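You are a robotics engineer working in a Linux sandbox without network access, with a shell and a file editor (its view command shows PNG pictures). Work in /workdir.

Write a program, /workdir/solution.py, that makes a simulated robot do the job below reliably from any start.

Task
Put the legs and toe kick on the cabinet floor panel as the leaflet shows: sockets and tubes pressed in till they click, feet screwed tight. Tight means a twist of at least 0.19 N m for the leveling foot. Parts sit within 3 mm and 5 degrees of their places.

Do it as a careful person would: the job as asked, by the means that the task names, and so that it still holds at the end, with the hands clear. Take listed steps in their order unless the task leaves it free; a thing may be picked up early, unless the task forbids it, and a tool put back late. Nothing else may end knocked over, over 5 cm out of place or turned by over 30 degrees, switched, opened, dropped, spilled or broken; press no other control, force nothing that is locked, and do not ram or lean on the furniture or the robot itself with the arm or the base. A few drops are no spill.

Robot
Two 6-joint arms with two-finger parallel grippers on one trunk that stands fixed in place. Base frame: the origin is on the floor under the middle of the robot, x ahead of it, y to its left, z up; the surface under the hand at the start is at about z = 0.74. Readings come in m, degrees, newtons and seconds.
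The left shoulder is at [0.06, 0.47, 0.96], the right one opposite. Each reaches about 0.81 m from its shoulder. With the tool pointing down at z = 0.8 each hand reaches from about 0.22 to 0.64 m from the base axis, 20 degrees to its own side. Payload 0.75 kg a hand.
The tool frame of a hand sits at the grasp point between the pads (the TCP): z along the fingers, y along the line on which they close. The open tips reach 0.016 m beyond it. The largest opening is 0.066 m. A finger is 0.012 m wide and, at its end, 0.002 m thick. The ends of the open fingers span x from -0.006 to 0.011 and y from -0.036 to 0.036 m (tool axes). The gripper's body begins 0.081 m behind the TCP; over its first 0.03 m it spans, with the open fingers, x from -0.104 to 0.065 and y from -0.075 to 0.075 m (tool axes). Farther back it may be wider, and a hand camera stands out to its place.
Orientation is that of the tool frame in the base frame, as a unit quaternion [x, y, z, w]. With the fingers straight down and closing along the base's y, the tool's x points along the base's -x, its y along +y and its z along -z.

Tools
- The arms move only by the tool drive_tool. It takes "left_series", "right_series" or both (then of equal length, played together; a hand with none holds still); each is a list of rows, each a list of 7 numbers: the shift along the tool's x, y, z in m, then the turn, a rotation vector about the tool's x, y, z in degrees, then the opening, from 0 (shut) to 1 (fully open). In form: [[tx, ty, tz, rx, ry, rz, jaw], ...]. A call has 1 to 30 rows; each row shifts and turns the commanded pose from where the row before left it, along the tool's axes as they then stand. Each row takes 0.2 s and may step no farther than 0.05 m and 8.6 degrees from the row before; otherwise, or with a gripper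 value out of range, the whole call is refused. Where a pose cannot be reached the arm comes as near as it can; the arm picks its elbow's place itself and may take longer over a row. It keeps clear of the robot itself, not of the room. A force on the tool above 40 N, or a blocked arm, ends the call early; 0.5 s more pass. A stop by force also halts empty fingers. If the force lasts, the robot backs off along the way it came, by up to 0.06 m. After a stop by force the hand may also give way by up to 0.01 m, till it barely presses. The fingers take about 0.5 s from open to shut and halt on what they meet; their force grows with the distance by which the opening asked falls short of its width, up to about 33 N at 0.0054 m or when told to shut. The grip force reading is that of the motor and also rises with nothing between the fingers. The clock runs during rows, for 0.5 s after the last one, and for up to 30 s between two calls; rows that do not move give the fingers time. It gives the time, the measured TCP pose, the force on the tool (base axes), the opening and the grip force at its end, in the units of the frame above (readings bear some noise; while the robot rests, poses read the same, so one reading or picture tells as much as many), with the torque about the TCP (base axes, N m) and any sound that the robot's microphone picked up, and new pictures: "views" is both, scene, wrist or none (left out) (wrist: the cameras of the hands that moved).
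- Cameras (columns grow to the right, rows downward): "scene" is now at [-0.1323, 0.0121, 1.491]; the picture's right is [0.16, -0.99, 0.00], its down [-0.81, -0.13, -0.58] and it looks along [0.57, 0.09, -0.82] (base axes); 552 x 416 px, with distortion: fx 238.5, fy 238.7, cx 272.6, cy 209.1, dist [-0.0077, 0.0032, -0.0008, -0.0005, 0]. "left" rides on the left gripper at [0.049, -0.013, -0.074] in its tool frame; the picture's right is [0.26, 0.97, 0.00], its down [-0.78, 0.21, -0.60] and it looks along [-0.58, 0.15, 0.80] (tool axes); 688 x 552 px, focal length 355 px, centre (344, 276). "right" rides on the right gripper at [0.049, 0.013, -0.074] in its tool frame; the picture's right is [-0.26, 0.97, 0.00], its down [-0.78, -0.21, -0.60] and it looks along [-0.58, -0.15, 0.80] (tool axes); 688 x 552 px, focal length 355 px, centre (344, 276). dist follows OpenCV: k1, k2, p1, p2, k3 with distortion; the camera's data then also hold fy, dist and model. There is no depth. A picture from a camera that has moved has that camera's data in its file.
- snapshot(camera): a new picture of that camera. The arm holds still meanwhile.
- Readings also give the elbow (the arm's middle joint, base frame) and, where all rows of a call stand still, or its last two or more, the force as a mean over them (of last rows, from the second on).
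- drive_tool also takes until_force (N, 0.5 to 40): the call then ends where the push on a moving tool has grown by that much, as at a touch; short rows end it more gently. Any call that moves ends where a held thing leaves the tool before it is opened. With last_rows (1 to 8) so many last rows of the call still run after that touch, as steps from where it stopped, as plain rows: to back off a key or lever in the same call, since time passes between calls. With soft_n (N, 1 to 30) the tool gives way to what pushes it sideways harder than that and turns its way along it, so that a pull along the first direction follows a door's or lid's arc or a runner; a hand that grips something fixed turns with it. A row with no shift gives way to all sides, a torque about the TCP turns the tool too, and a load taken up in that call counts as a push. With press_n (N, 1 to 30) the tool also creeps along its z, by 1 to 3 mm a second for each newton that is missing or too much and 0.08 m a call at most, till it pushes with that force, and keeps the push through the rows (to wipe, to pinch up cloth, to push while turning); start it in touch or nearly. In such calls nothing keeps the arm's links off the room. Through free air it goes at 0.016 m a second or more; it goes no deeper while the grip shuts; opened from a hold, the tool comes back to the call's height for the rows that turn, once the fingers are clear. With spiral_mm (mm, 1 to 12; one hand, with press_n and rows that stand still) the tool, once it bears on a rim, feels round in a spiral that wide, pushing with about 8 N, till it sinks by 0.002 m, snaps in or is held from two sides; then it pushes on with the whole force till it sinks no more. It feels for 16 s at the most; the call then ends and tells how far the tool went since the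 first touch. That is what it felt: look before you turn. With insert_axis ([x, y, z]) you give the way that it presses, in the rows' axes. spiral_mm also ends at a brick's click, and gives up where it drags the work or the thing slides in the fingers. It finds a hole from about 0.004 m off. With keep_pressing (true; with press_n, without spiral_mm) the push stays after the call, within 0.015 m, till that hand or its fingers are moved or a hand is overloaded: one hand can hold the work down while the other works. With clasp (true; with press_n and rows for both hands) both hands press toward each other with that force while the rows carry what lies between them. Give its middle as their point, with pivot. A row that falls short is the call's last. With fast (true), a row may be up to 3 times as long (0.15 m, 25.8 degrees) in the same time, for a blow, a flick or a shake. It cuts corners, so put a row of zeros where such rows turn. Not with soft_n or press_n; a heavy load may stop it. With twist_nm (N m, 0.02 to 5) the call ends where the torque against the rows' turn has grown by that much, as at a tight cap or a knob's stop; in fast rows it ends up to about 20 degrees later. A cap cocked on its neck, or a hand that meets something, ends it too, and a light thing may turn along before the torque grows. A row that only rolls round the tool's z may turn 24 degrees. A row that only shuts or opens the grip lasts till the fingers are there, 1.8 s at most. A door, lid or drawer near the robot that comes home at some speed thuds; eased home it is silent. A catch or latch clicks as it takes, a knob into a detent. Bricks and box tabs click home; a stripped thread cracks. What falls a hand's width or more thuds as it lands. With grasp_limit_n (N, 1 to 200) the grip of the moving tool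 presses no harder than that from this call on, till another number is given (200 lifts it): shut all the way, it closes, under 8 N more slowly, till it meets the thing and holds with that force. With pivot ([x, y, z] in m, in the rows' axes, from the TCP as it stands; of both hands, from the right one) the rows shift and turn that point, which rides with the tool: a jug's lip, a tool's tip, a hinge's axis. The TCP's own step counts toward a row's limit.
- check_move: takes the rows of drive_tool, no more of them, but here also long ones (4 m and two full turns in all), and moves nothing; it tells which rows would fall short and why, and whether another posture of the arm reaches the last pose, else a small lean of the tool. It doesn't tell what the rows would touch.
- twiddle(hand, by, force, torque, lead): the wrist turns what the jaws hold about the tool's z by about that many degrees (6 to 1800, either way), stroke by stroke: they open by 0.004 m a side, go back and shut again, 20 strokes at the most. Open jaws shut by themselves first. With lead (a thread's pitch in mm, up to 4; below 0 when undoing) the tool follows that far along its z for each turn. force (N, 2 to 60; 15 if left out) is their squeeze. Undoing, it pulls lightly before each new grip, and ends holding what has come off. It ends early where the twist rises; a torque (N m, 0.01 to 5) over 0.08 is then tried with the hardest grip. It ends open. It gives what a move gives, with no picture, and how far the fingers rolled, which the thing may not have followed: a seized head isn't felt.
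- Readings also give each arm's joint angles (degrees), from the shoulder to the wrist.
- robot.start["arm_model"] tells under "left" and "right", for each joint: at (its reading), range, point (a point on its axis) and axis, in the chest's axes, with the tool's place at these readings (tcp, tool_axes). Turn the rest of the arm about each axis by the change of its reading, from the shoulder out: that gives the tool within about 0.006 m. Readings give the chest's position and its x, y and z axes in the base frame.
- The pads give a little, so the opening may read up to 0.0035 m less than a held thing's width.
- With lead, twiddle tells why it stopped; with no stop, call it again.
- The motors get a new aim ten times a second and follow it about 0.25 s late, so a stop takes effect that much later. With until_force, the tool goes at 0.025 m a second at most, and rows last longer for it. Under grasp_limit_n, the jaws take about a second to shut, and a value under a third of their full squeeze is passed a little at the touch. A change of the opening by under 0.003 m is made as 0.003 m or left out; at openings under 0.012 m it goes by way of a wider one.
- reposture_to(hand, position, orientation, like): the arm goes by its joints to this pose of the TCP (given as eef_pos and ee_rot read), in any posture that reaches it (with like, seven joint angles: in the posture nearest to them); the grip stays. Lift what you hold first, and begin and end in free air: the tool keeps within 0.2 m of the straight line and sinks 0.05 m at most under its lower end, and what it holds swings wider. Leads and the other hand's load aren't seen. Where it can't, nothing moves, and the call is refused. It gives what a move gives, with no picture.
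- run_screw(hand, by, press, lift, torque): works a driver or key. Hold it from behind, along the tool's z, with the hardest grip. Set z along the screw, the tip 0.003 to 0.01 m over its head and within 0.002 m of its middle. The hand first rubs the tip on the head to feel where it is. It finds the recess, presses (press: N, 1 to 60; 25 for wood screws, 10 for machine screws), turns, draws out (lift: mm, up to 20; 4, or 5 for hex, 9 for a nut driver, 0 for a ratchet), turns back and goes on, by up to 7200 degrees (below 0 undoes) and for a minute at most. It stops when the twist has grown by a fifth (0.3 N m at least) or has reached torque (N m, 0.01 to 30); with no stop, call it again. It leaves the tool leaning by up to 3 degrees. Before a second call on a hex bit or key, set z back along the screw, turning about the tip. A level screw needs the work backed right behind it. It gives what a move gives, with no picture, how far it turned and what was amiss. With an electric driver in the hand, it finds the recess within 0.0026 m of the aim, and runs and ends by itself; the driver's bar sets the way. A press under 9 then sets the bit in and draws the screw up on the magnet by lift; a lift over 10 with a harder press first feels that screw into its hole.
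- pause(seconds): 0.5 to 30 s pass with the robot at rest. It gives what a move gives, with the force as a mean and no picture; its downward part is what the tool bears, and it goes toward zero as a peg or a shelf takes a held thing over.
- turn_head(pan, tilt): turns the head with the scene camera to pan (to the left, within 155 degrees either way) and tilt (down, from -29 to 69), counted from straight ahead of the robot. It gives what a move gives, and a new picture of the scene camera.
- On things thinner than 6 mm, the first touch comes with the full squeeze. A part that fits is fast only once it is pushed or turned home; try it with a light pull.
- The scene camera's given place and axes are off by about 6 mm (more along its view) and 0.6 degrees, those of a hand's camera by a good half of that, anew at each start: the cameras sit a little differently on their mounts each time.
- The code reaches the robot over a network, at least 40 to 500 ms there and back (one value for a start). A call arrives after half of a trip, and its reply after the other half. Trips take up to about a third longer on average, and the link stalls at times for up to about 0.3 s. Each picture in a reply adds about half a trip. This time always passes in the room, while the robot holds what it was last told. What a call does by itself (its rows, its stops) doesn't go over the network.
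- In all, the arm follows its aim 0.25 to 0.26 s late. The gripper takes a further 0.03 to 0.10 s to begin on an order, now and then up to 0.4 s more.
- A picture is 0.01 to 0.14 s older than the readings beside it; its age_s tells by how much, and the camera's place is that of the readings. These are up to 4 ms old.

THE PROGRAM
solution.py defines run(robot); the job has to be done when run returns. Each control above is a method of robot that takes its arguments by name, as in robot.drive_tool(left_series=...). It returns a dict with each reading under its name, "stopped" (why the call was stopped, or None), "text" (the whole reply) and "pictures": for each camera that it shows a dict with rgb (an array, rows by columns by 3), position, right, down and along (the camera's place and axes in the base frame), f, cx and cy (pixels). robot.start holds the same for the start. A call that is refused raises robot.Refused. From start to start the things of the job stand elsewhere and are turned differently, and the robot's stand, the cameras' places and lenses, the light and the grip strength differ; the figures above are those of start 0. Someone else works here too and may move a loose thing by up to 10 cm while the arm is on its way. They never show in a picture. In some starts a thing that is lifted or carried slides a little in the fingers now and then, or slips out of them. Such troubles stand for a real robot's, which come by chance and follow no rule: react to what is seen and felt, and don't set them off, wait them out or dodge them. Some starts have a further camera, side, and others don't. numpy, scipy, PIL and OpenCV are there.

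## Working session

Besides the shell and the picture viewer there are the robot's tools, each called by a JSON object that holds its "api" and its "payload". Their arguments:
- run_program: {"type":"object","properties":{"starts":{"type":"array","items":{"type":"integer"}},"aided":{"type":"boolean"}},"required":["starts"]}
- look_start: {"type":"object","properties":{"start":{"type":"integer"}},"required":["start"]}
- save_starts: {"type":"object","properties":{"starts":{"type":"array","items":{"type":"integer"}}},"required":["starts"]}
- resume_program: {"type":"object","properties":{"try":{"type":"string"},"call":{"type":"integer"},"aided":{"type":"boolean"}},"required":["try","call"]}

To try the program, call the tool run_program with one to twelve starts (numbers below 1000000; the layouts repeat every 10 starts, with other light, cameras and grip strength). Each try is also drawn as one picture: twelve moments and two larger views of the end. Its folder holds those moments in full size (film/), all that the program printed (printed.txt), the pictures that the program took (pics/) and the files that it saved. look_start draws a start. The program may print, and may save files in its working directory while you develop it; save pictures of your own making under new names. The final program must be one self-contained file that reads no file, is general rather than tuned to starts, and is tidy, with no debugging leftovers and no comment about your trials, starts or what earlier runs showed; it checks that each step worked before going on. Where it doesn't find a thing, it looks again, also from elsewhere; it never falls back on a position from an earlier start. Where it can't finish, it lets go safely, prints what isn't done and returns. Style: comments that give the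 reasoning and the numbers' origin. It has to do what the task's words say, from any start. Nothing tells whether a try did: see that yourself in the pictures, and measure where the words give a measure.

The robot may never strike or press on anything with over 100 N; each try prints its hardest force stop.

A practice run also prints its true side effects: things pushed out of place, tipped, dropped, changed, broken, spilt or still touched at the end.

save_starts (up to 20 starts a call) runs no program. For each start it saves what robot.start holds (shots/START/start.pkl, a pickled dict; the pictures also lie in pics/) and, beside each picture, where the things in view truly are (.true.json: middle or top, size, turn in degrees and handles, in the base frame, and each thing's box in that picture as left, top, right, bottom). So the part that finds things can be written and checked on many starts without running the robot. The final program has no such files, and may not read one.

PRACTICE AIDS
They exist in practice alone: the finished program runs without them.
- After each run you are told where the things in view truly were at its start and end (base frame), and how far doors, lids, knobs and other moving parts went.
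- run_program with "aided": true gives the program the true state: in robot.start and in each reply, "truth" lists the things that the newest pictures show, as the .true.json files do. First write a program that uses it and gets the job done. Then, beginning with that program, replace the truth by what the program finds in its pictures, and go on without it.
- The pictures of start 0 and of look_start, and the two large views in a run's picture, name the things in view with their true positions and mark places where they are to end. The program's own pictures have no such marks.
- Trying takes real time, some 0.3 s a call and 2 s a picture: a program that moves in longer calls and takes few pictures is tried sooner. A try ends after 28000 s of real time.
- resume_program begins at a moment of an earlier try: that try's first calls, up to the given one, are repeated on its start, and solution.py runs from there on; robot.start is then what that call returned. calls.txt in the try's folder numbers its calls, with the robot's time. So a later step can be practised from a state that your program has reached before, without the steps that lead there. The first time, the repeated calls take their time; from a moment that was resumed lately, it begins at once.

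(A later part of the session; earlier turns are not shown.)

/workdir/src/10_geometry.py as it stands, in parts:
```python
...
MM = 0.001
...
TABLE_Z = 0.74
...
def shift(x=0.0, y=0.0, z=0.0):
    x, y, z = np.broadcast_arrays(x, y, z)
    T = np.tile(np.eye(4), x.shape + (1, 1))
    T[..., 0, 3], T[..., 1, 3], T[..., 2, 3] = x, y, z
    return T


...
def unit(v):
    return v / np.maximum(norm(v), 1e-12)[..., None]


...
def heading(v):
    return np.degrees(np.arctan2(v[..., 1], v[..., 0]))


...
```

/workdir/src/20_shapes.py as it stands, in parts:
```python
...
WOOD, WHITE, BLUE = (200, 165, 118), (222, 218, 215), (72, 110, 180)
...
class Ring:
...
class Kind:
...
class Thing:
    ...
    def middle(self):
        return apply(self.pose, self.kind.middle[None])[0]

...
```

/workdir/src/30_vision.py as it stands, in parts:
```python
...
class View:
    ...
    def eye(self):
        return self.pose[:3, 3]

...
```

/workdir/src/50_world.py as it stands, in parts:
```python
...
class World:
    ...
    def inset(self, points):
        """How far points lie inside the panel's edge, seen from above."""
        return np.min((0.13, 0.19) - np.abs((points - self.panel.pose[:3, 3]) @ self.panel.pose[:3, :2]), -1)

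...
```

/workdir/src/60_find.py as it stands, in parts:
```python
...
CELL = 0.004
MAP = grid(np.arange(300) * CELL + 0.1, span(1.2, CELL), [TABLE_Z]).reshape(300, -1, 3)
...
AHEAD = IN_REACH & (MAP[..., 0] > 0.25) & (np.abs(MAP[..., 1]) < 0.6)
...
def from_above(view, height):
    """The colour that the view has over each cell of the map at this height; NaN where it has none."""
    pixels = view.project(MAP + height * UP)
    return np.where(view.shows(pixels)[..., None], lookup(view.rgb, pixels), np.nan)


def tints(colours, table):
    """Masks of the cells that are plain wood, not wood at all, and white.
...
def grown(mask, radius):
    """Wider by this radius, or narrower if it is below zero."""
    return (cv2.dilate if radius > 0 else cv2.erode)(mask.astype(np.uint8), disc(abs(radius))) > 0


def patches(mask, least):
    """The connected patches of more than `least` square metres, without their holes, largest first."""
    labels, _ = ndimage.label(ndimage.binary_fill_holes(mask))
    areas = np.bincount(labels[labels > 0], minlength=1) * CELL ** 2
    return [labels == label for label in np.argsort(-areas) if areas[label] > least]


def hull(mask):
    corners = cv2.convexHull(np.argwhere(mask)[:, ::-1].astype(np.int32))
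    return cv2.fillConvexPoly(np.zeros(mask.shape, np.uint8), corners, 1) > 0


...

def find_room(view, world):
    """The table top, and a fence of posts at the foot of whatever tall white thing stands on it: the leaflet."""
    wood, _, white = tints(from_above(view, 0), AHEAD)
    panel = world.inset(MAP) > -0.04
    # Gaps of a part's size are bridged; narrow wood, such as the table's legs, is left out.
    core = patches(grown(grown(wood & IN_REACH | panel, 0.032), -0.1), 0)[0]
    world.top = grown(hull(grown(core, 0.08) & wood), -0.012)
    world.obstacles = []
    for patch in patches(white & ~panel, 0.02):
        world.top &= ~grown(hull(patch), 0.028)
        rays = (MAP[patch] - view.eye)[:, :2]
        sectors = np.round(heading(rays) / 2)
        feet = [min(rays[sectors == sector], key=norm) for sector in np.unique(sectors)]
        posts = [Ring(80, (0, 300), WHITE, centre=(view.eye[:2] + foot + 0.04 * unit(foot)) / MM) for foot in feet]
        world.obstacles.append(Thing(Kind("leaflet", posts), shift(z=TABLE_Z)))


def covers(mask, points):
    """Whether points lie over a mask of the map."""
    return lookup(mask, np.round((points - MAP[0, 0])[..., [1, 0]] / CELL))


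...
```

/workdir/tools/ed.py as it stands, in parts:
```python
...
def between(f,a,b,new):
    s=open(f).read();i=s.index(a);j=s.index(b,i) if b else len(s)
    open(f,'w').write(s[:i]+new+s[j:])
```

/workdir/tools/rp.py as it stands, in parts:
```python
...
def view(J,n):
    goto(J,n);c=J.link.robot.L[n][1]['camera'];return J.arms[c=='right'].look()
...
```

```bash
cd /workdir; cat src/20_shapes.py src/25_parts.py src/30_vision.py
```

```text
# ---------------------------------------------------------------------------
# Shapes: every thing is a few blocks and rings along its own z
# ---------------------------------------------------------------------------

# Colours of faces that look up, in middling light.
WOOD, WHITE, BLUE = (200, 165, 118), (222, 218, 215), (72, 110, 180)
BLACK, HOLE, SLATE = (62, 60, 61), (80, 70, 60), (95, 90, 96)
ORANGE, GREY, RUBBER = (235, 120, 45), (170, 168, 172), (70, 68, 68)


class Block:
    def __init__(self, x, y, z, colour, sides=None):
        """Extents in mm. `sides` are the colours of the x and y faces."""
        self.low, self.high = np.array([x, y, z], float).T * MM
        self.colours = np.array([*(sides or (colour, colour)), colour], float)

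    def hit(self, eye, rays):
        """Where rays enter: distance (inf for a miss), normal and colour."""
        rays = np.where(np.abs(rays) < 1e-9, 1e-9, rays)
        a, b = (self.low - eye) / rays, (self.high - eye) / rays
        near, far = np.minimum(a, b), np.maximum(a, b).min(1)
        face, t = near.argmax(1), near.max(1)
        return np.where((t < far) & (t > 0), t, np.inf), -np.eye(3)[face] * np.sign(rays), self.colours[face]

    def edges(self, eye, step):
        """Points on the edges, and the edges' directions there."""
        for axis in range(3):
            n = int((self.high - self.low)[axis] / step)
            values = [[low, high] for low, high in zip(self.low, self.high)]
            values[axis] = np.linspace(self.low[axis], self.high[axis], n + 2)[1:-1]
            points = grid(*values)
            yield points, np.tile(np.eye(3)[axis], (len(points), 1))

    def distance(self, points):
        return outside(np.maximum(self.low - points, points - self.high))


class Ring:
    def __init__(self, diameter, z, colour, bore=0.0, centre=(0, 0)):
        """Sizes in mm; with no bore it is a cylinder."""
        self.radius, self.bore = diameter * MM / 2, bore * MM / 2
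        self.centre = np.array([*centre, 0.0]) * MM
        self.low = self.centre + [-self.radius, -self.radius, z[0] * MM]
        self.high = self.centre + [self.radius, self.radius, z[1] * MM]
        self.colour = np.array(colour, float)

    def hit(self, eye, rays):
        eye = eye - self.centre
        a, b = np.sum(rays[:, :2] ** 2, 1) + 1e-12, rays[:, :2] @ eye[:2]

        def crossings(radius):
            d = b * b - a * (eye[:2] @ eye[:2] - radius ** 2)
            half = np.where(d > 0, np.sqrt(np.abs(d)), -np.inf)
            return (-b - half) / a, (-b + half) / a

        rise = np.where(np.abs(rays[:, 2]) < 1e-9, 1e-9, rays[:, 2])
        ends = np.sort([(self.low[2] - eye[2]) / rise, (self.high[2] - eye[2]) / rise], 0)
        enter, leave = crossings(self.radius)
        t, wall = np.maximum(enter, ends[0]), (enter > ends[0]) * 1.0
        if self.bore:
            into, out = crossings(self.bore)
            hollow = (into < t) & (t < out)
            t, wall = np.where(hollow, out, t), np.where(hollow, -1.0, wall)
        met = (t < np.minimum(leave, ends[1])) & (t > 0)
        normal = unit((eye + np.where(met, t, 0)[:, None] * rays) * [1, 1, 0]) * wall[:, None]
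        normal[:, 2] = (wall == 0) * -np.sign(rise)
        return np.where(met, t, np.inf), normal, np.tile(self.colour, (len(t), 1))

    def edges(self, eye, step):
        for radius in filter(None, (self.radius, self.bore)):
            a = np.linspace(0, 2 * np.pi, max(8, int(2 * np.pi * radius / step)), endpoint=False)
            out = np.stack([np.cos(a), np.sin(a), 0 * a], 1)
            for z in (self.low[2], self.high[2]):
                yield self.centre + radius * out + z * UP, np.cross(UP, out)
        eye = eye - self.centre
        if norm(eye[:2]) > self.radius:
            z = np.linspace(self.low[2], self.high[2], int((self.high - self.low)[2] / step) + 2)[1:-1]
            for side in (-1, 1):
                a = np.arctan2(eye[1], eye[0]) + side * np.arccos(self.radius / norm(eye[:2]))
                foot = self.centre + self.radius * np.array([np.cos(a), np.sin(a), 0])
                yield foot + z[:, None] * UP, np.tile(UP, (len(z), 1))

    def distance(self, points):
        r, z = norm(points[..., :2] - self.centre[:2]), points[..., 2]
        return outside(np.stack([r - self.radius, np.maximum(self.low[2] - z, z - self.high[2])], -1))


def outside(excess):
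    """Signed distance to a shape, from the excess over its bounds along each axis."""
    return norm(np.maximum(excess, 0)) + np.minimum(reduce(np.maximum, excess.T), 0)


@dataclass(eq=False)
class Kind:
    name: str
    solids: list
    symmetry: int = 360     # degrees about z after which it looks the same; 0 if round
    width: float = 0.0      # between the pads (m)
    holds: tuple = ()       # where the pads meet it: height and the fingertips' lead (mm), and a cost
    rests: tuple = (0,)     # its lean about y (degrees) in each pose in which it can be set down
    tumbles: tuple = ()     # and in those in which it may end after a fall

    def __post_init__(self):
        low, high = np.min([s.low for s in self.solids], 0), np.max([s.high for s in self.solids], 0)
        self.middle, self.radius = (low + high) / 2, norm(high - low) / 2
        self.corners = grid(*zip(low, high))
        self.bulk = [s for s in self.solids if s.high[2] - s.low[2] > MM]      # without the prints
        self.outline = np.concatenate([points for s in self.bulk for points, _ in s.edges(np.array([1.0, 0, 0]), 0.012)])

    def rest(self, rotation):
        """Turned so, with its middle over the origin and its lowest point at z = 0."""
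        x, y, _ = apply(rotation, self.middle[None])[0]
        return shift(-x, -y, -apply(rotation, self.outline)[:, 2].min()) @ rotation

    def lies(self, fallen):
        """Its poses at rest, 15 degrees apart where they look different."""
        return [turn("z", yaw) @ self.rest(turn("y", lean)) for lean in self.rests + self.tumbles * fallen
                for yaw in range(0, 360 if lean % 180 else self.symmetry or 1, 15)]


@dataclass(eq=False)
class Thing:
    kind: Kind
    pose: np.ndarray
    evidence: float = 0.0   # that a tube's ends are the right way round

    @property
    def middle(self):
        return apply(self.pose, self.kind.middle[None])[0]

    def moved(self, T):
        return replace(self, pose=T @ self.pose)

    def settled(self, move, eye):
        """After a move that was seen from `eye`, but still at rest: at the same height and lean."""
        ray = self.moved(move).middle - eye
        middle = eye + ray * (self.middle[2] - eye[2]) / ray[2]
        return self.moved(shift(*middle) @ turn("z", heading(move[:3, 0])) @ shift(*-self.middle))


# The kit, measured in pictures (mm). Each part's frame has z along the leg.
LEGS = [(-66, -135), (-66, 135), (82, -135), (82, 135)]     # the front pair first
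PEGS = grid([-19, 19], [-19, 19])
EDGING = (150, 125, 90)
PANEL = Kind("panel", [Block((-130, 130), (-190, 190), (-18, 0), WHITE, sides=(EDGING, EDGING)),
                       Block((-85, -61), (-50, 50), (0, 0.02), BLUE)]
             + [Ring(9.5, (0, 0.02), HOLE, centre=peg + leg) for leg in LEGS for peg in PEGS])
SOCKET = Kind("socket", [Block((-27.7, 27.7), (-27.7, 27.7), (10, 15), BLACK), Ring(41.6, (15, 38.8), BLACK, bore=32.7)]
              + [Ring(9, (0, 10), BLACK, centre=peg) for peg in PEGS],
              symmetry=90, width=0.042, holds=[(28, 10, 0)], tumbles=(67, 106))
TUBE = Kind("tube", [Ring(31.6, (0, 61), BLACK), Ring(31.6, (61, 85), BLACK, bore=25)],
            symmetry=0, width=0.032, holds=[(62, 12, 0), (42, 12, 0.5), (23, 12, 1), (42, 4, 4)], rests=(0, 90))
CLIP = Kind("clip", [Ring(44, (0, 14.2), ORANGE, bore=33.4), Block((-34, -20), (-7.2, 7.2), (0, 5), ORANGE),
                     Block((-37.5, -34), (-7, 7), (0, 32.3), ORANGE)],
            width=0.044, holds=[(9, 6, 0)])
FOOT = Kind("foot", [Ring(51, (20, 34), GREY), Ring(23.5, (0, 20), (120, 120, 122)),
                     Ring(43.3, (34, 34.02), RUBBER, bore=37.5)],
            symmetry=0, width=0.052, holds=[(27, 11, 0)], tumbles=(55.5, 90))
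BOARD = Kind("board", [Block((-8, 8), (-190, 190), (0, 98), WOOD, sides=(SLATE, WOOD))] + [
    block for y in (-135, 135) for block in (Block((14.8, 17.2), (y - 12.9, y + 12.9), (39, 62), ORANGE),
                                             Block((8, 14.8), (y - 12.9, y - 9.6), (39, 62), ORANGE),
                                             Block((8, 14.8), (y + 9.6, y + 12.9), (39, 62), ORANGE))],
    width=0.016, holds=[(72, 12, 0), (82, 10, 1)])
PANEL_Z = TABLE_Z + 0.018


# ---------------------------------------------------------------------------
# Seeing: shapes are fitted to the edges in a picture
# ---------------------------------------------------------------------------

GAMMA = 2.2


class View:
    """A picture with the pose of its camera. `hidden` marks the fingers."""

    def __init__(self, picture, pose):
        # Lenses blur the light, not the coded values: edges lie true in the former.
        self.light = cv2.GaussianBlur((picture["rgb"].astype(np.float32) / 255) ** GAMMA, (0, 0), 0.6)
        self.rgb = 255 * self.light ** (1 / GAMMA)
        self.pose = pose
        self.focal = np.array([picture["f"], picture.get("fy", picture["f"])])
        self.centre = np.array([picture["cx"], picture["cy"]]) - 0.5
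        self.lens = picture.get("dist")
        self.hidden = np.zeros(self.rgb.shape[:2], bool)
        self.blurred = lru_cache(lambda blur: cv2.GaussianBlur(self.rgb, (0, 0), blur))

    @property
    def eye(self):
        return self.pose[:3, 3]

    def project(self, points):
        """Pixels of points; those behind or far beside the camera land outside."""
        local = (points - self.eye) @ self.pose[:3, :3]
        xy = local[..., :2] / np.maximum(local[..., 2:], 1e-4)
        if self.lens is not None:
            k1, k2, p1, p2, k3 = self.lens
            x, y = np.clip(xy[..., 0], -2, 2), np.clip(xy[..., 1], -2, 2)
            r = x * x + y * y
            xy = xy * (1 + r * (k1 + r * (k2 + r * k3)))[..., None] + np.stack(
                [2 * p1 * x * y + p2 * (r + 2 * x * x), p1 * (r + 2 * y * y) + 2 * p2 * x * y], -1)
        return xy * self.focal + self.centre

    def shows(self, pixels, border=4):
        height, width = self.hidden.shape
        inside = np.all((pixels > border) & (pixels < [width - 1 - border, height - 1 - border]), -1)
        return inside & ~lookup(self.hidden, pixels)


def lookup(image, pixels):
    u = np.clip(pixels[..., 0] + 0.5, 0, image.shape[1] - 1).astype(int)
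    v = np.clip(pixels[..., 1] + 0.5, 0, image.shape[0] - 1).astype(int)
    return image[v, u]


def cast(eye, rays, things):
    """What unit rays meet first: distance, colour and index of the thing (-1: the table)."""
    depth = np.full(len(rays), np.inf)
    colour, owner = np.tile(np.array(WOOD, float), (len(rays), 1)), np.full(len(rays), -1)
    for index, thing in enumerate(things):
        near = np.nonzero(norm(np.cross(rays, thing.middle - eye)) < thing.kind.radius)[0]
        if not len(near):
            continue
        R = thing.pose[:3, :3]
        local_eye, local_rays = (eye - thing.pose[:3, 3]) @ R, rays[near] @ R
        for solid in thing.kind.solids:
            t, normal, paint = solid.hit(local_eye, local_rays)
            first = t < depth[near]
            # The light comes from above: walls are about 0.6 times as bright as tops.
            shade = 0.6 + 0.4 * np.maximum(normal[first] @ R[2], -0.3)
            depth[near[first]], colour[near[first]], owner[near[first]] = t[first], paint[first] * shade[:, None], index
    return depth, colour, owner


@dataclass
class Edges:
    """Points on the edges that a view should show."""
    points: np.ndarray
    normals: np.ndarray     # across the edge, in the picture
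    change: np.ndarray      # of the colour along the normal
    either: np.ndarray      # where only its size counts, not its sense

    def match(self, changes):
        """Seen changes of the colour (last but one axis: the points), as shares of the expected ones."""
        return np.where(self.either, 0.8 * norm(changes), np.sum(changes * unit(self.change), -1)) / norm(self.change)

    @property
    def trust(self):
        """Faint edges, as between two black faces, come and go with the light."""
        return np.clip(norm(self.change) / 130, 0, 1) ** 1.5


def expected_edges(view, things, others=(), spacing=3.0):
    """The visible edges of `things`, about `spacing` pixels apart."""
    pieces = []
    for thing in things:
        eye = apply(inv(thing.pose), view.eye[None])[0]
        step = spacing * norm(thing.middle - view.eye) / view.focal[0]
        pieces += [(apply(thing.pose, points), along @ thing.pose[:3, :3].T)
                   for solid in thing.kind.solids for points, along in solid.edges(eye, step)]
    points, along = map(np.concatenate, zip(*pieces))
    keep = view.shows(view.project(points))
    points, along = points[keep], along[keep]
    rays, reach = unit(points - view.eye), norm(points - view.eye)
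    across = unit(np.cross(rays, along)) * 0.8 / view.focal[0]
    depth, colour, owner = cast(view.eye, unit(np.concatenate([rays, rays + across, rays - across])), [*things, *others])
    depth, colour, owner = depth.reshape(3, -1), colour.reshape(3, -1, 3), owner.reshape(3, -1)
    pixels = view.project(points)
    tangents = unit(view.project(points + 1e-4 * along) - pixels)
    normals = tangents[:, ::-1] * [1, -1]
    normals *= np.sign(np.sum(normals * (view.project(points + across * reach[:, None]) - pixels), 1))[:, None]
    # Close under a thing, its shadow takes about half of the table's light.
    colour *= np.where(owner < 0, np.clip(0.55 + (points[:, 2] - TABLE_Z) / 0.05, 0.55, 1), 1)[..., None]
    change = colour[1] - colour[2]
    # Two faces of one colour differ by their light alone, which the hand's shadow may even out.
    plain = (owner[1] == owner[2]) & (norm(unit(colour[1]) - unit(colour[2])) < 1e-3)
    change[plain] = unit(change[plain]) * np.minimum(norm(change[plain]), 55)[:, None]
    # Orange may be lighter or darker than the wood behind it. And short
    # of the table's edge there is the robot's stand, which is as dark as the parts.
    orange = (angle(colour[1:], np.array(ORANGE)) < 1).any(0)
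    ground = view.eye[0] + rays[:, 0] * (TABLE_Z - view.eye[2]) / np.minimum(rays[:, 2], -0.01)
    either = (owner[1:] < 0).any(0) & (orange | (ground < TABLE_EDGE))
    change[either] = unit(change[either]) * np.where(orange[either], 130, 80)[:, None]
    keep = (depth[0] > reach - 0.0004) & (norm(change) > 20) & (norm(np.cross(rays, along)) > 0.25)
    # A block's hidden and seen edges may coincide in the picture: keep one of them.
    keep[keep] &= np.isin(np.arange(keep.sum()), np.unique(np.round(pixels[keep]), axis=0, return_index=True)[1])
    return Edges(points[keep], normals[keep], change[keep], either[keep])


def find_edges(view, edges, scale):
    """For each point, how far along its normal the picture has such an edge (NaN: none)."""
    if not len(edges.points):
        return np.zeros(0)
    offsets = span(2 * scale + 2, 0.5)
    pixels = view.project(edges.points)[:, None] + offsets[:, None] * edges.normals[:, None]
    sideways = edges.normals[:, None, ::-1] * [1, -1]
    light = sum(cv2.remap(view.light, (pixels + k * sideways).astype(np.float32), None, cv2.INTER_LINEAR,
                          borderMode=cv2.BORDER_REPLICATE) for k in (-1.2, 0, 1.2)) / 3

    def rise(profile):
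        """Over 2 pixels."""
        return edges.match(np.swapaxes(profile[:, 4:] - profile[:, :-4], 0, 1)).T

    steep, strength, offsets = rise(light), rise(255 * light ** (1 / GAMMA))[:, 1:-1], offsets[3:-3]
    left, mid, right = steep[:, :-2], steep[:, 1:-1], steep[:, 2:]
    peak = (mid > left) & (mid >= right) & (strength > 0.1) & ~lookup(view.hidden, pixels[:, 3:-3])
    merit = peak * np.minimum(strength, 0.6) * np.exp(-0.5 * (offsets / scale) ** 2)
    best = np.arange(len(merit)), merit.argmax(1)
    fine = 0.25 * (left[best] - right[best]) / np.minimum(left[best] - 2 * mid[best] + right[best], -1e-12)
    return np.where(merit[best] > 0, offsets[best[1]] + fine, np.nan)


@dataclass
class Fit:
    move: np.ndarray        # takes the things to where they are seen
    found: float            # edge points that the pictures confirm, weighed by their trust
    sought: float
    spread: np.ndarray      # standard errors, along and about the frame's axes

    @property
    def share(self):
        return self.found / max(self.sought, 1)

    @property
    def merit(self):
        return self.found - 0.7 * (self.sought - self.found)


def fit(views, things, others, frame, sigma, scales=(4, 2, 1.2), start=np.eye(4)):
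    """Move `things` as one body so that their edges meet those in the views.

    `sigma` tells how far they may be off along and about the axes of `frame`;
    `scales` are the search widths of the rounds, in pixels."""
    sigma = np.asarray(sigma, float)
    step = to_step(inv(frame) @ start @ frame)
    for scale in scales:
        here = frame @ from_step(step)
        moved = [thing.moved(here @ inv(frame)) for thing in things]
        slopes, gaps, trusts = [], [], []
        for view in views:
            edges = expected_edges(view, moved, others)
            pixels = view.project(edges.points)
            pull = np.stack([np.sum((view.project(edges.points + 1e-5 * axis) - pixels) * edges.normals, 1)
                             for axis in frame[:3, :3].T], 1) / 1e-5
            lever = (edges.points - here[:3, 3]) @ frame[:3, :3]
            slopes.append(np.hstack([pull, np.radians(np.cross(lever, pull))]))
            gaps.append(find_edges(view, edges, scale))
            trusts.append(edges.trust)
        gap, trust = np.concatenate(gaps), np.concatenate(trusts)
        seen = ~np.isnan(gap)
        J, gap = np.concatenate(slopes)[seen] * sigma, gap[seen]
        change = np.zeros(6)
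        for width in np.array([2, 1, 0.6, 0.4, 0.4]) * scale:
            # Neighbouring points err together, so each counts as good to a pixel only.
            weight = trust[seen] * (1 + ((gap - J @ change) / width) ** 2) ** -2 / max(1, scale / 2) ** 2
            information = J.T @ (J * weight[:, None]) + np.eye(6)
            change = np.linalg.solve(information, J.T @ (gap * weight) - step / sigma)
        step = step + change * sigma
    return Fit(frame @ from_step(step) @ inv(frame), trust[seen] @ (np.abs(gap - J @ change) < scale * 0.8), trust.sum(),
               np.sqrt(np.diag(inv(information))) * sigma)


def best_moves(view, things, others, moves, blur, count):
    """Those of many small moves that lay the things' edges best on the picture's, and how well."""
    edges = expected_edges(view, things, others, spacing=2 * blur)
    if not len(edges.points):
        return moves[:1], [0.0]
    smooth = view.blurred(blur)
    pixels = view.project(apply(moves, edges.points))
    step = blur * edges.normals
    rise = edges.match(lookup(smooth, pixels + step) - lookup(smooth, pixels - step))
    merit = (np.clip(rise, -0.4, 0.4) - 0.12) * view.shows(pixels) @ edges.trust
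    chosen = []
    for index in np.argsort(-merit)[:300]:
        if all(norm(pixels[index] - pixels[other]).mean() > 2 * blur for other in chosen):
            chosen.append(index)
        if len(chosen) == count:
            break
    return moves[chosen], merit[chosen]


def search(views, things, others, frame, sigma, steps, blur=3.0, count=3):
    """Like fit, from the best of many steps of `frame` in the first view."""
    moves, _ = best_moves(views[0], things, others, frame @ from_step(steps) @ inv(frame), blur, count)
    return max((fit(views, things, others, frame, sigma, (2 * blur, blur, 2, 1.2), move) for move in moves),
               key=lambda result: result.merit)
```

```bash
cd /workdir; cat tools/top.py tools/rp.py dev/faults.py dev/wrap.py; cat tools/reg.py; sed -n 1,60p src/50_world.py
```

```text
exec(open('tools/rp.py').read())
def setup(run):
    L=load(run);R=type('R',(),dict(start=L[0][2],Refused=KeyError))();J=Job(R);W=J.world
    r=[x[2] for x in L if 'scene' in x[2].get('pictures',{})][1 if run[:3]!='015' else -1]
    p=pic(r,'scene');v=View(p,camera_pose(p));T=find_panel(v,[]);W.panel=Thing(PANEL,level(T,PANEL_Z));v.pose=W.head=W.panel.pose@inv(T)@v.pose;find_room(v,W)
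    return J,v
def show(v,W,tag=''):
    c=np.nan_to_num(from_above(v,0))[::-1,::-1,::-1].astype(np.uint8).copy()
    for m,col in ((W.top,(0,255,0)),(IN_REACH,(255,0,0))):
        cv2.drawContours(c,cv2.findContours(m[::-1,::-1].astype(np.uint8),cv2.RETR_LIST,cv2.CHAIN_APPROX_NONE)[0],-1,col,1)
    cv2.putText(c,tag,(5,40),0,.6,(0,0,255),2);return c[20:]
if __name__=='__main__':
    ims=[]
    for run in sys.argv[1:]:
        J,v=setup(run);ims.append(show(v,J.world,run))
    while len(ims)%3: ims.append(0*ims[0])
    cv2.imwrite('/tmp/m.png',np.vstack([np.hstack(ims[i:i+3]) for i in range(0,len(ims),3)]))
# replay helpers: J=state(run,call); v=view(J,n)
exec(open('/workdir/tools/lib.py').read())
exec(open('/workdir/dev/truth.py').read())
_w=open('/workdir/dev/wrap.py').read();exec(_w[_w.index('def _enc'):_w.index('def checkpoint')])
def mm(T): return (to_step(T)*[1000,1000,1000,1,1,1]).round(1)
_L={}
def log(run):
    if run not in _L: _L[run]={r['N']:(n,k,r) for n,k,r in load(run)}
    return _L[run]
class Fake:
    Refused=KeyError
    def __init__(s,run): s.L=log(run);s.start=s.L[min(s.L)][2];s.n=0
    def snapshot(s,camera): r=s.L[s.n][2];return dict(r,pictures={camera:pic(r,camera)})
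def goto(J,n):
    R=J.link.robot;R.n=n
    for k in sorted(R.L):
        if k<=n: J.link.readings.update({a:b for a,b in R.L[k][2].items() if a!='pictures'})
def state(run,n):
    d=sorted(glob.glob(f'/workdir/runs/{run}*'))[0];f=[x for x in sorted(glob.glob(d+'/state*.pk')) if int(x[-7:-3])<=n][-1]
    J=_dec(pickle.load(open(f,'rb')),Link(Fake(run)));J.world.arms=J.arms;J.errors=(Trouble,KeyError);goto(J,n)
    if not hasattr(J.world,'stand'): J.world.stand=World(J.arms).stand;J.world.head=J.head
    J.__dict__.setdefault('threaded',False)
    for a in J.arms: a.shunned=getattr(a,'shunned',[])
    return J
def view(J,n):
    goto(J,n);c=J.link.robot.L[n][1]['camera'];return J.arms[c=='right'].look()
def truths(run,n):
    t=log(run)[n][2].get('truth',[]);return t['things'] if isinstance(t,dict) else t
class Stop(BaseException): pass
class Tape(Fake):
    def __getattr__(s,name):
        def f(**k):
            if s.n+1 not in s.L or s.n>=s.until: raise Stop('end')
            nm,kk,r=s.L[s.n+1]
            if nm!=name or (name=='snapshot' and kk!=k): raise Stop(f'diverged at {s.n+1}: {nm} {name}')
            s.n+=1;return dict(r,pictures={c:pic(r,c) for c in r.get('pictures',{})})
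        return f
    snapshot=property(lambda s:s.__getattr__('snapshot'))
def replay(run,n,until=99999,before=None):
    """from the last checkpoint <= n, the present code runs on the logged replies; returns J and the locals of the frames at the trouble"""
    d=sorted(glob.glob(f'/workdir/runs/{run}*'))[0];n0=[int(x[-7:-3]) for x in sorted(glob.glob(d+'/state*.pk')) if int(x[-7:-3])<=n][-1]
    J=state(run,n0);R=Tape(run);R.n=n0;R.until=until;J.link.robot=R
    if before: before(J)
    try:
        while True:
            seat=SEATS[J.done]
            if J.advance(seat):
                if seat.kind is not CLIP: J.world.fitted[-1]=replace(seat)
                J.done+=1
    except (Trouble,Stop) as e:
        tb=e.__traceback__;F={}
        while tb: F[tb.tb_frame.f_code.co_name]=tb.tb_frame.f_locals;tb=tb.tb_next
        print('ended at',R.n,repr(e),list(F)[1:]);return J,F
def checkpoint(J): pass
# ---- dev fault injection, by start number ----
import os as _os
_START=int(_os.getcwd().split('start')[-1]) if 'start' in _os.getcwd() else -1
PRY={33:11,34:12}
_ri=Job.run_in;_cnt=[0]
def _run_in(s,arm,poses):
    _ri(s,arm,poses)
    if PRY.get(_START)==s.done:
        _cnt[0]+=1
        if _cnt[0]==2:
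            arm.grip(0,grasp_limit_n=30);T=arm.here;c=(s.world.panel.pose@SEATS[s.done].pose)[:3,3];d=unit(T[:3,1]*[1,1,0]);piv=shift(*(c[:2]+.028*d[:2]),PANEL_Z)
            P('INJECT pry',arm.follow(piv@from_step(np.outer(np.linspace(0,13,5),[0,0,0,*np.cross(UP,d)]))@inv(piv)@T,.005))
Job.run_in=_run_in

# drops in mid carry: seat index -> share of the way
DROP={41:{1:.5,10:.4},42:{8:.5,11:.7},43:{2:.75,12:.3},44:{9:.35,13:.55},46:{0:.3,5:.6,10:.8}}.get(_START,{})
_tv=Job.travel
def _travel(s,arm,q,alone=True):
    if arm.load and s.done in DROP and arm.load.kind is SEATS[s.done].kind:
        for o in s.arms:
            if o is not arm: s.park(o)
        f=DROP.pop(s.done);way=s.world.path(arm,q);rows=arm._rows(np.array([arm.q,*way]),.04);k=max(int(len(rows)*f),1);rows=rows[:k+3][:30];k=min(k,len(rows)-1)
        aims=np.concatenate([[arm.aim],arm.links(rows-SAG*arm.levers(rows))[2]]);R=to_step(inv(aims[:-1])@aims[1:]);R[:,:3]*=np.minimum(1,.049/norm(R[:,:3]))[:,None];R[:,3:]*=np.minimum(1,8.5/norm(R[:,3:]))[:,None]
        r=s.link.call('drive_tool',**{arm.side+'_series':[[*map(float,x),min(arm.gap+.008,OPEN)/OPEN*(i>=k-1)] for i,x in enumerate(R)]});arm.rebase(arm.read_pose(r));arm.opening=arm.gap
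        P('INJECT drop',arm.load.kind.name,arm.links(rows[k])[2][:3,3]);raise Trouble('dropped')
    return _tv(s,arm,q,alone)
Job.travel=_travel
_sv=Job.survey
def _survey(s):
    _sv(s);r=s.link.robot.snapshot(camera='scene');T=r.get('truth',[]);T=T['things'] if isinstance(T,dict) else T
    P('   tipped',[(t['name'],t['centre'],t['tilt']) for t in T if t['tilt']>8 and not('tube' in t['name'] and t['tilt']>80)],'missing',[k.name for k in s.missing()])
Job.survey=_survey


# ---- dev wrapper: logs every call ----
import pickle as _pk, traceback as _tb, time as _time, glob as _glob, io as _io
np.set_printoptions(precision=4,suppress=True,linewidth=200)
_OUT=open('out.txt','w');_N=[0];_T=[0.]
def P(*a): print(f'[{_N[0]} {_T[0]:.0f}s]',*a,file=_OUT,flush=True)
def mm(T): return (to_step(T)*[1000,1000,1000,1,1,1]).round(1)
def save(v,things,others=(),tag=''):
    im=(255*(np.clip(v.rgb[...,::-1],0,255)/255.)**.7).astype(np.uint8).copy();im[v.hidden]=im[v.hidden]*.85+[25,0,0]
    if things:
        e=expected_edges(v,things,others,5);g=find_edges(v,e,1.2)
        for u,k in zip(v.project(e.points),g): cv2.circle(im,tuple((u*16).astype(int)),14,(0,255,0) if abs(k)<1.2 else (0,0,255),-1,cv2.LINE_AA,4)
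    cv2.putText(im,f'{_N[0]} {tag}',(5,20),0,.7,(0,255,255),2);cv2.imwrite(f'd{_N[0]:04d}{tag}.jpg',im)
_JOB=[None]
def trace(*w):
    if len(w)>4 and isinstance(w[2],View):
        tag,name,v,th,f=w[:5];th=th if isinstance(th,list) else [th];F=w[5] if len(w)>5 else shift(*th[0].middle);J=_JOB[0]
        others=[t for t in J.world.known() if not any(t is x or (t.kind is x.kind and norm(t.middle-x.middle)<.012) for x in th)]+[a.held for a in J.arms if a.load and tag!='held']
        save(v,[t.moved(f.move) for t in th],others,tag);P(tag,name,'share %.2f n %d'%(f.share,f.found),mm(inv(F)@f.move@F),*w[6:])
    else: P(*w)
    if w[0]=='TROUBLE':
        _TR[0]+=1
        if _TR[0]>=MAX_TROUBLE: raise RuntimeError('too many troubles')
_TR=[0];MAX_TROUBLE=14
def stop_at(n):
    global SEATS
    SEATS=SEATS[:n]
class _Pk(_pk.Pickler):
    def persistent_id(s,o):
        if isinstance(o,Kind) and globals().get(o.name.upper()) is o: return o.name.upper()
        if isinstance(o,Link): return 'link'
        if isinstance(o,(Job,World,Thing,Kind,Block,Ring,Arm)): return None
def _enc(o):
    if isinstance(o,Kind) and globals().get(o.name.upper()) is o: return ('@g',o.name.upper())
    if isinstance(o,Link): return ('@link',)
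    if type(o).__name__ in('Job','World','Thing','Kind','Block','Ring','Arm'): return ('@o',type(o).__name__,{k:_enc(v) for k,v in vars(o).items() if not(isinstance(o,World) and k=='arms') and not(isinstance(o,Job) and k=='errors')})
    if isinstance(o,list): return [_enc(x) for x in o]
    if isinstance(o,dict): return ('@d',[[_enc(k),_enc(v)] for k,v in o.items()])
    return o
def _dec(o,link):
    if isinstance(o,list): return [_dec(x,link) for x in o]
    if isinstance(o,tuple) and len(o) and isinstance(o[0],str):
        if o[0]=='@g': return globals()[o[1]]
        if o[0]=='@link': return link
        if o[0]=='@d': return {_dec(k,link):_dec(v,link) for k,v in o[1]}
        if o[0]=='@o': x=object.__new__(globals()[o[1]]);vars(x).update({k:_dec(v,link) for k,v in o[2].items()});o[1]=='Kind' and x.__post_init__();return x
    return o
def checkpoint(J): _pk.dump(_enc(J),open(f'state{_N[0]:04d}.pk','wb'));P('checkpoint')
def resumed(robot,run,call):
    d=sorted(_glob.glob(f'/workdir/runs/{run}*'))[0];link=Link(robot);J=_dec(_pk.load(open(f'{d}/state{call:04d}.pk','rb')),link);_JOB[0]=J;_N[0]=call;J.world.arms=J.arms
    link.readings.update(robot.start)
    for n,k,r in _calls(d,call): link.readings.update({a:b for a,b in r.items() if a!='pictures'})
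    return J
def _calls(d,call):
    for name in sorted(_glob.glob(d+'/log*.pk')):
      f=open(name,'rb')
      while True:
        try: n,k,r=_pk.load(f)
        except EOFError: break
        if r.get('N',0)>call: return
        yield n,k,r
class _Logged:
    def __init__(s,robot):
        s._r=robot;s.start=robot.start;s.Refused=robot.Refused;s._k=0;s._f=open('log00.pk','wb');s._put('start',{},robot.start)
    def _put(s,name,k,r):
        r=dict(r);r['N']=_N[0];_T[0]=r.get('time',_T[0]);r['pictures']={c:dict(p,rgb=cv2.imencode('.png',p['rgb'],[cv2.IMWRITE_PNG_COMPRESSION,1])[1]) for c,p in r.get('pictures',{}).items()}
        if s._f.tell()>30e6: s._k+=1;s._f=open('log%02d.pk'%s._k,'wb')
        _pk.dump((name,k,r),s._f);s._f.flush()
    def __getattr__(s,name):
        def f(**k):
            _N[0]+=1
            try: r=getattr(s._r,name)(**k)
            except s.Refused as e:
                _N[0]-=1;P('REFUSED',name,e);raise
            s._put(name,k,r)
            if name=='snapshot' and _JOB[0] and _JOB[0].done<len(SEATS) and 'truth' in r:
                if SEATS[_JOB[0].done].kind is FOOT: _leg(r)
                if SEATS[_JOB[0].done].kind is BOARD: _brd(r)
            return r
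        return f
def _brd(r):
    T=r['truth'];T=T['things'] if isinstance(T,dict) else T
    P('   true',*[(t['name'].split()[-1],t['centre'],int(t['yaw']),t['tilt']) for t in T if t['name'].split()[-1] in('board','clip','panel')])
def _leg(r):
    J=_JOB[0];c=(J.world.panel.pose@SEATS[J.done].pose)[:2,3];T=r['truth'];T=T['things'] if isinstance(T,dict) else T
    T=sorted([t for t in T if norm(np.array(t['centre'][:2])-c)<.035 and ('socket' in t['name'] or 'foot' in t['name'])],key=lambda t:t['name'])
    C=[t['yaw'] for t in (r['truth']['things'] if isinstance(r['truth'],dict) else r['truth']) if 'clip' in t['name'] and norm(np.array(t['centre'][:2])-c)<.035]
    if len(T)==2: P('   true','sock t%d'%T[0]['tilt'],T[0]['foot_top_z'],'foot',T[1]['centre'],'y%d'%T[1]['yaw'],C or '')
_run=run;_init=Rig.__init__
def _new(s,robot): _init(s,robot);_JOB[0]=s
Rig.__init__=_new
def run(robot):
    t=_time.time()
    try: _run(_Logged(robot))
    except Exception: P(_tb.format_exc());print('CRASH',_tb.format_exc()[-90:])
    P('real %.0f cpu %.0f'%(_time.time()-t,_time.process_time()))
# regression: identify each true part in each survey view of recorded runs
exec(open('tools/rp.py').read())
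res={}
def trace(*w):
    if w[0]=='identify': res['f']=w[4];res['k']=w[1]
for run,lay in (('016',5),('018',3)):
    d=sorted(glob.glob(f'runs/{run}*/state*.pk'))[0];n0=int(d[-7:-3]);J=state(run,n0);W=J.world;TW=true_world(lay);C=W.panel.pose@inv(TW.panel.pose)
    parts=[t.moved(C) for t in TW.loose if t.kind is not BOARD];W.loose=W.lying(BOARD);out={};cal=[]
    for n,(nm,k,r) in log(run).items():
        if nm=='snapshot' and k['camera']!='scene' and n<=n0:
            v=view(J,n);f=fit([v],[W.panel],parts+W.loose,at(W.panel.pose),[.003]*3+[.3]*3);cal.append(f.share)
            for t in parts:
                if norm(t.middle-v.eye)<.37 and v.shows(v.project(t.middle+grid([-.035,.035],[-.035,.035],[0]))).all():
                    p=identify(v,W,t.middle+[.004,-.003,0],KIT);ok=p is not None and p.kind is t.kind and norm(p.middle-t.middle)<.005
                    out.setdefault(t.kind.name,[]).append('%.2f%s'%(res['f'].share,'' if ok else '!'))
    print(run,'panel',np.round(cal[:12],2))
    for k,v in out.items(): print('  ',k,*v)
J=state('019',300)
for n in (300,330):
    J=state('019',n);v=view(J,n);p=min(J.world.lying(CLIP),key=lambda t:norm(t.middle-J.arms[0].here[:3,3]))
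    f=search([v],[p],J.world.known(p),shift(*p.middle),[0.004,0.004,0.002,0.3,0.3,4],steps(0.008,0.001),blur=2);print('take',round(f.share,2),round(f.found),mm(inv(at(p.pose))@f.move@at(p.pose)))


# ---------------------------------------------------------------------------
# What stands where, and ways between the things
# ---------------------------------------------------------------------------

AMPLE = 0.016           # more room than this is as good as any


class Trouble(Exception):
    """A step did not go as planned."""


@lru_cache
def hand_points(gap):
    """Points on a hand (tool's frame), and the room that each needs."""
    z = np.array([16, 11, 5, -2, -10, -20, -30, -40, -50, -65]) * MM
    sections = np.stack([np.interp(-z, -FINGER[:, 0], column) for column in FINGER.T], 1)
    corners = finger_corners(gap, sections)
    fingers = np.concatenate([corners, (corners[:, :, :2] + corners[:, :, 2:]) / 2], 2).reshape(-1, 3)
    rail = grid([-22, 0, 22], span(75, 25), [-81, -111])
    camera = grid([42, 63], [-25, 0, 25], [-72, -98])
    bracket = grid([-102, -78, -52], [-27, 0, 27], [-83, -108, -133])
    body = np.concatenate([rail, camera, bracket]) * MM
    wrist = np.outer([-0.135, -0.165, -0.2], UP)
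    return (np.concatenate([fingers, body, wrist]),
            np.concatenate([0.001 + 0.05 * (TIP - fingers[:, 2]), [0.008] * len(body), [0.055] * len(wrist)]))


def clearance(points, radii, things):
    """The least room between each set of balls and the things, up to AMPLE."""
    flat, radii = points.reshape(-1, 3), np.broadcast_to(radii, points.shape[:-1]).ravel()
    room = np.full(len(flat), AMPLE)
    lows, highs = np.ascontiguousarray(flat.T) - (radii + AMPLE), np.ascontiguousarray(flat.T) + (radii + AMPLE)
    least, most = lows.min(1), highs.max(1)
    for thing in things:
        corners = apply(thing.pose, thing.kind.corners)
        low, high = corners.min(0), corners.max(0)
        if np.all(least < high) and np.all(most > low):
            near = np.nonzero(np.all((lows < high[:, None]) & (highs > low[:, None]), 0))[0]
            local = apply(inv(thing.pose), flat[near])
            for solid in thing.kind.bulk:
                room[near] = np.minimum(room[near], solid.distance(local) - radii[near])
    return room.reshape(points.shape[:-1]).min(-1)


def hand_room(T, gap, things):
    """The least spare room round a hand at each of the poses T."""
    points, needs = hand_points(round(gap, 3))
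    return clearance(apply(T, points), needs, things)


def table_room(T, gap):
    points, needs = hand_points(round(gap, 3))
    return (T[..., 2, :3] @ points.T - needs).min(-1) + T[..., 2, 3] - TABLE_Z


HAND_BULK = Kind("hand", [Block((-104, 65), (-75, 75), (-240, -70), BLACK), Block((-21, 31), (-55, 55), (-70, 16), BLACK)])
FOREARM_BULK = Kind("forearm", [Ring(110, (-50, 300), BLACK)])
```

```bash
cd /workdir; ls runs | grep -E '^015' | tr '\n' ' '; python3 tools/top.py 026_start42 026_start43 026_start46 026_start48 026_start50 026_start51 2>&1 | tail -3
```

```text
015_start0 015_start1 015_start2 015_start3 015_start4 015_start5 015_start6 015_start7 015_start8 015_start9 
```

View /tmp/m.png

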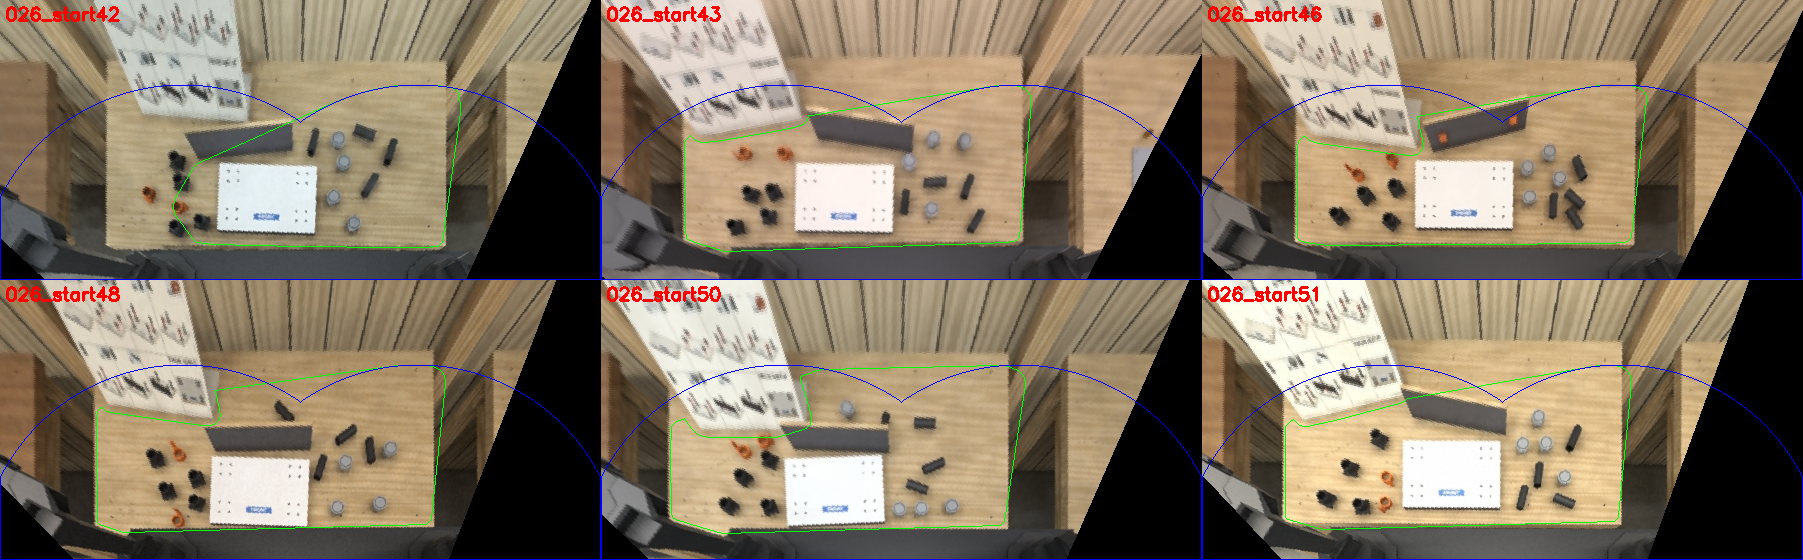

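```bash
cd /workdir; cat tools/ed.py; cat > /tmp/e.py <<'EOF'
exec(open('tools/ed.py').read())
between('src/60_find.py','def find_room','def covers','''def find_table(wood, middle):
    """The table top round a point. It stands square to the robot, with dark gaps before and beside it."""
    x, y = MAP[:, 0, 0], MAP[0, :, 1]
    near = x[np.argmax(wood[:, np.abs(y - middle[1]) < 0.5].mean(1) > 0.5)]
    share = wood[(x > near + 0.02) & (x < near + 0.25)].mean(0)
    # No row of parts hides the wood over 0.08 m.
    gaps = y[ndimage.grey_closing(share, int(0.08 / CELL)) < 0.25]
    right, left = max(gaps[gaps < middle[1]], default=y[0]), min(gaps[gaps > middle[1]], default=y[-1])
    # Its far edge, 0.74 m back, does not stand out from the floor boards.
    return np.outer((x >= near) & (x < near + 0.72), (y > right) & (y < left))


def find_room(view, world):
    """The table top, and a fence of posts at the foot of whatever tall white thing stands on it: the leaflet."""
    wood, _, white = tints(from_above(view, 0), AHEAD)
    panel = world.inset(MAP) > -0.04
    world.top = grown(find_table(wood | (world.inset(MAP) > 0), world.panel.middle), -0.008)
    world.obstacles = []
    for patch in patches(white & ~panel, 0.02):
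        world.top &= ~grown(hull(patch), 0.02)
        rays = (MAP[patch] - view.eye)[:, :2]
        sectors = np.round(heading(rays) / 2)
        feet = [min(rays[sectors == sector], key=norm) for sector in np.unique(sectors)]
        posts = [Ring(80, (0, 300), WHITE, centre=(view.eye[:2] + foot + 0.04 * unit(foot)) / MM) for foot in feet]
        world.obstacles.append(Thing(Kind("leaflet", posts), shift(z=TABLE_Z)))


''')
EOF
python3 /tmp/e.py; sed -n '/^def find_table/,/^def covers/p' src/60_find.py | tail -8; python3 tools/top.py 026_start{42,43,46,48,50,51} 015_start{1,4,5,7,9,2} 2>&1 | tail -3
```

```text
def edit(f,*pairs):
    s=open(f).read()
    for a,b in pairs:
        assert a in s,(f,a)
        s=s.replace(a,b)
    open(f,'w').write(s)
def between(f,a,b,new):
    s=open(f).read();i=s.index(a);j=s.index(b,i) if b else len(s)
    open(f,'w').write(s[:i]+new+s[j:])
        rays = (MAP[patch] - view.eye)[:, :2]
        sectors = np.round(heading(rays) / 2)
        feet = [min(rays[sectors == sector], key=norm) for sector in np.unique(sectors)]
        posts = [Ring(80, (0, 300), WHITE, centre=(view.eye[:2] + foot + 0.04 * unit(foot)) / MM) for foot in feet]
        world.obstacles.append(Thing(Kind("leaflet", posts), shift(z=TABLE_Z)))


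def covers(mask, points):
```

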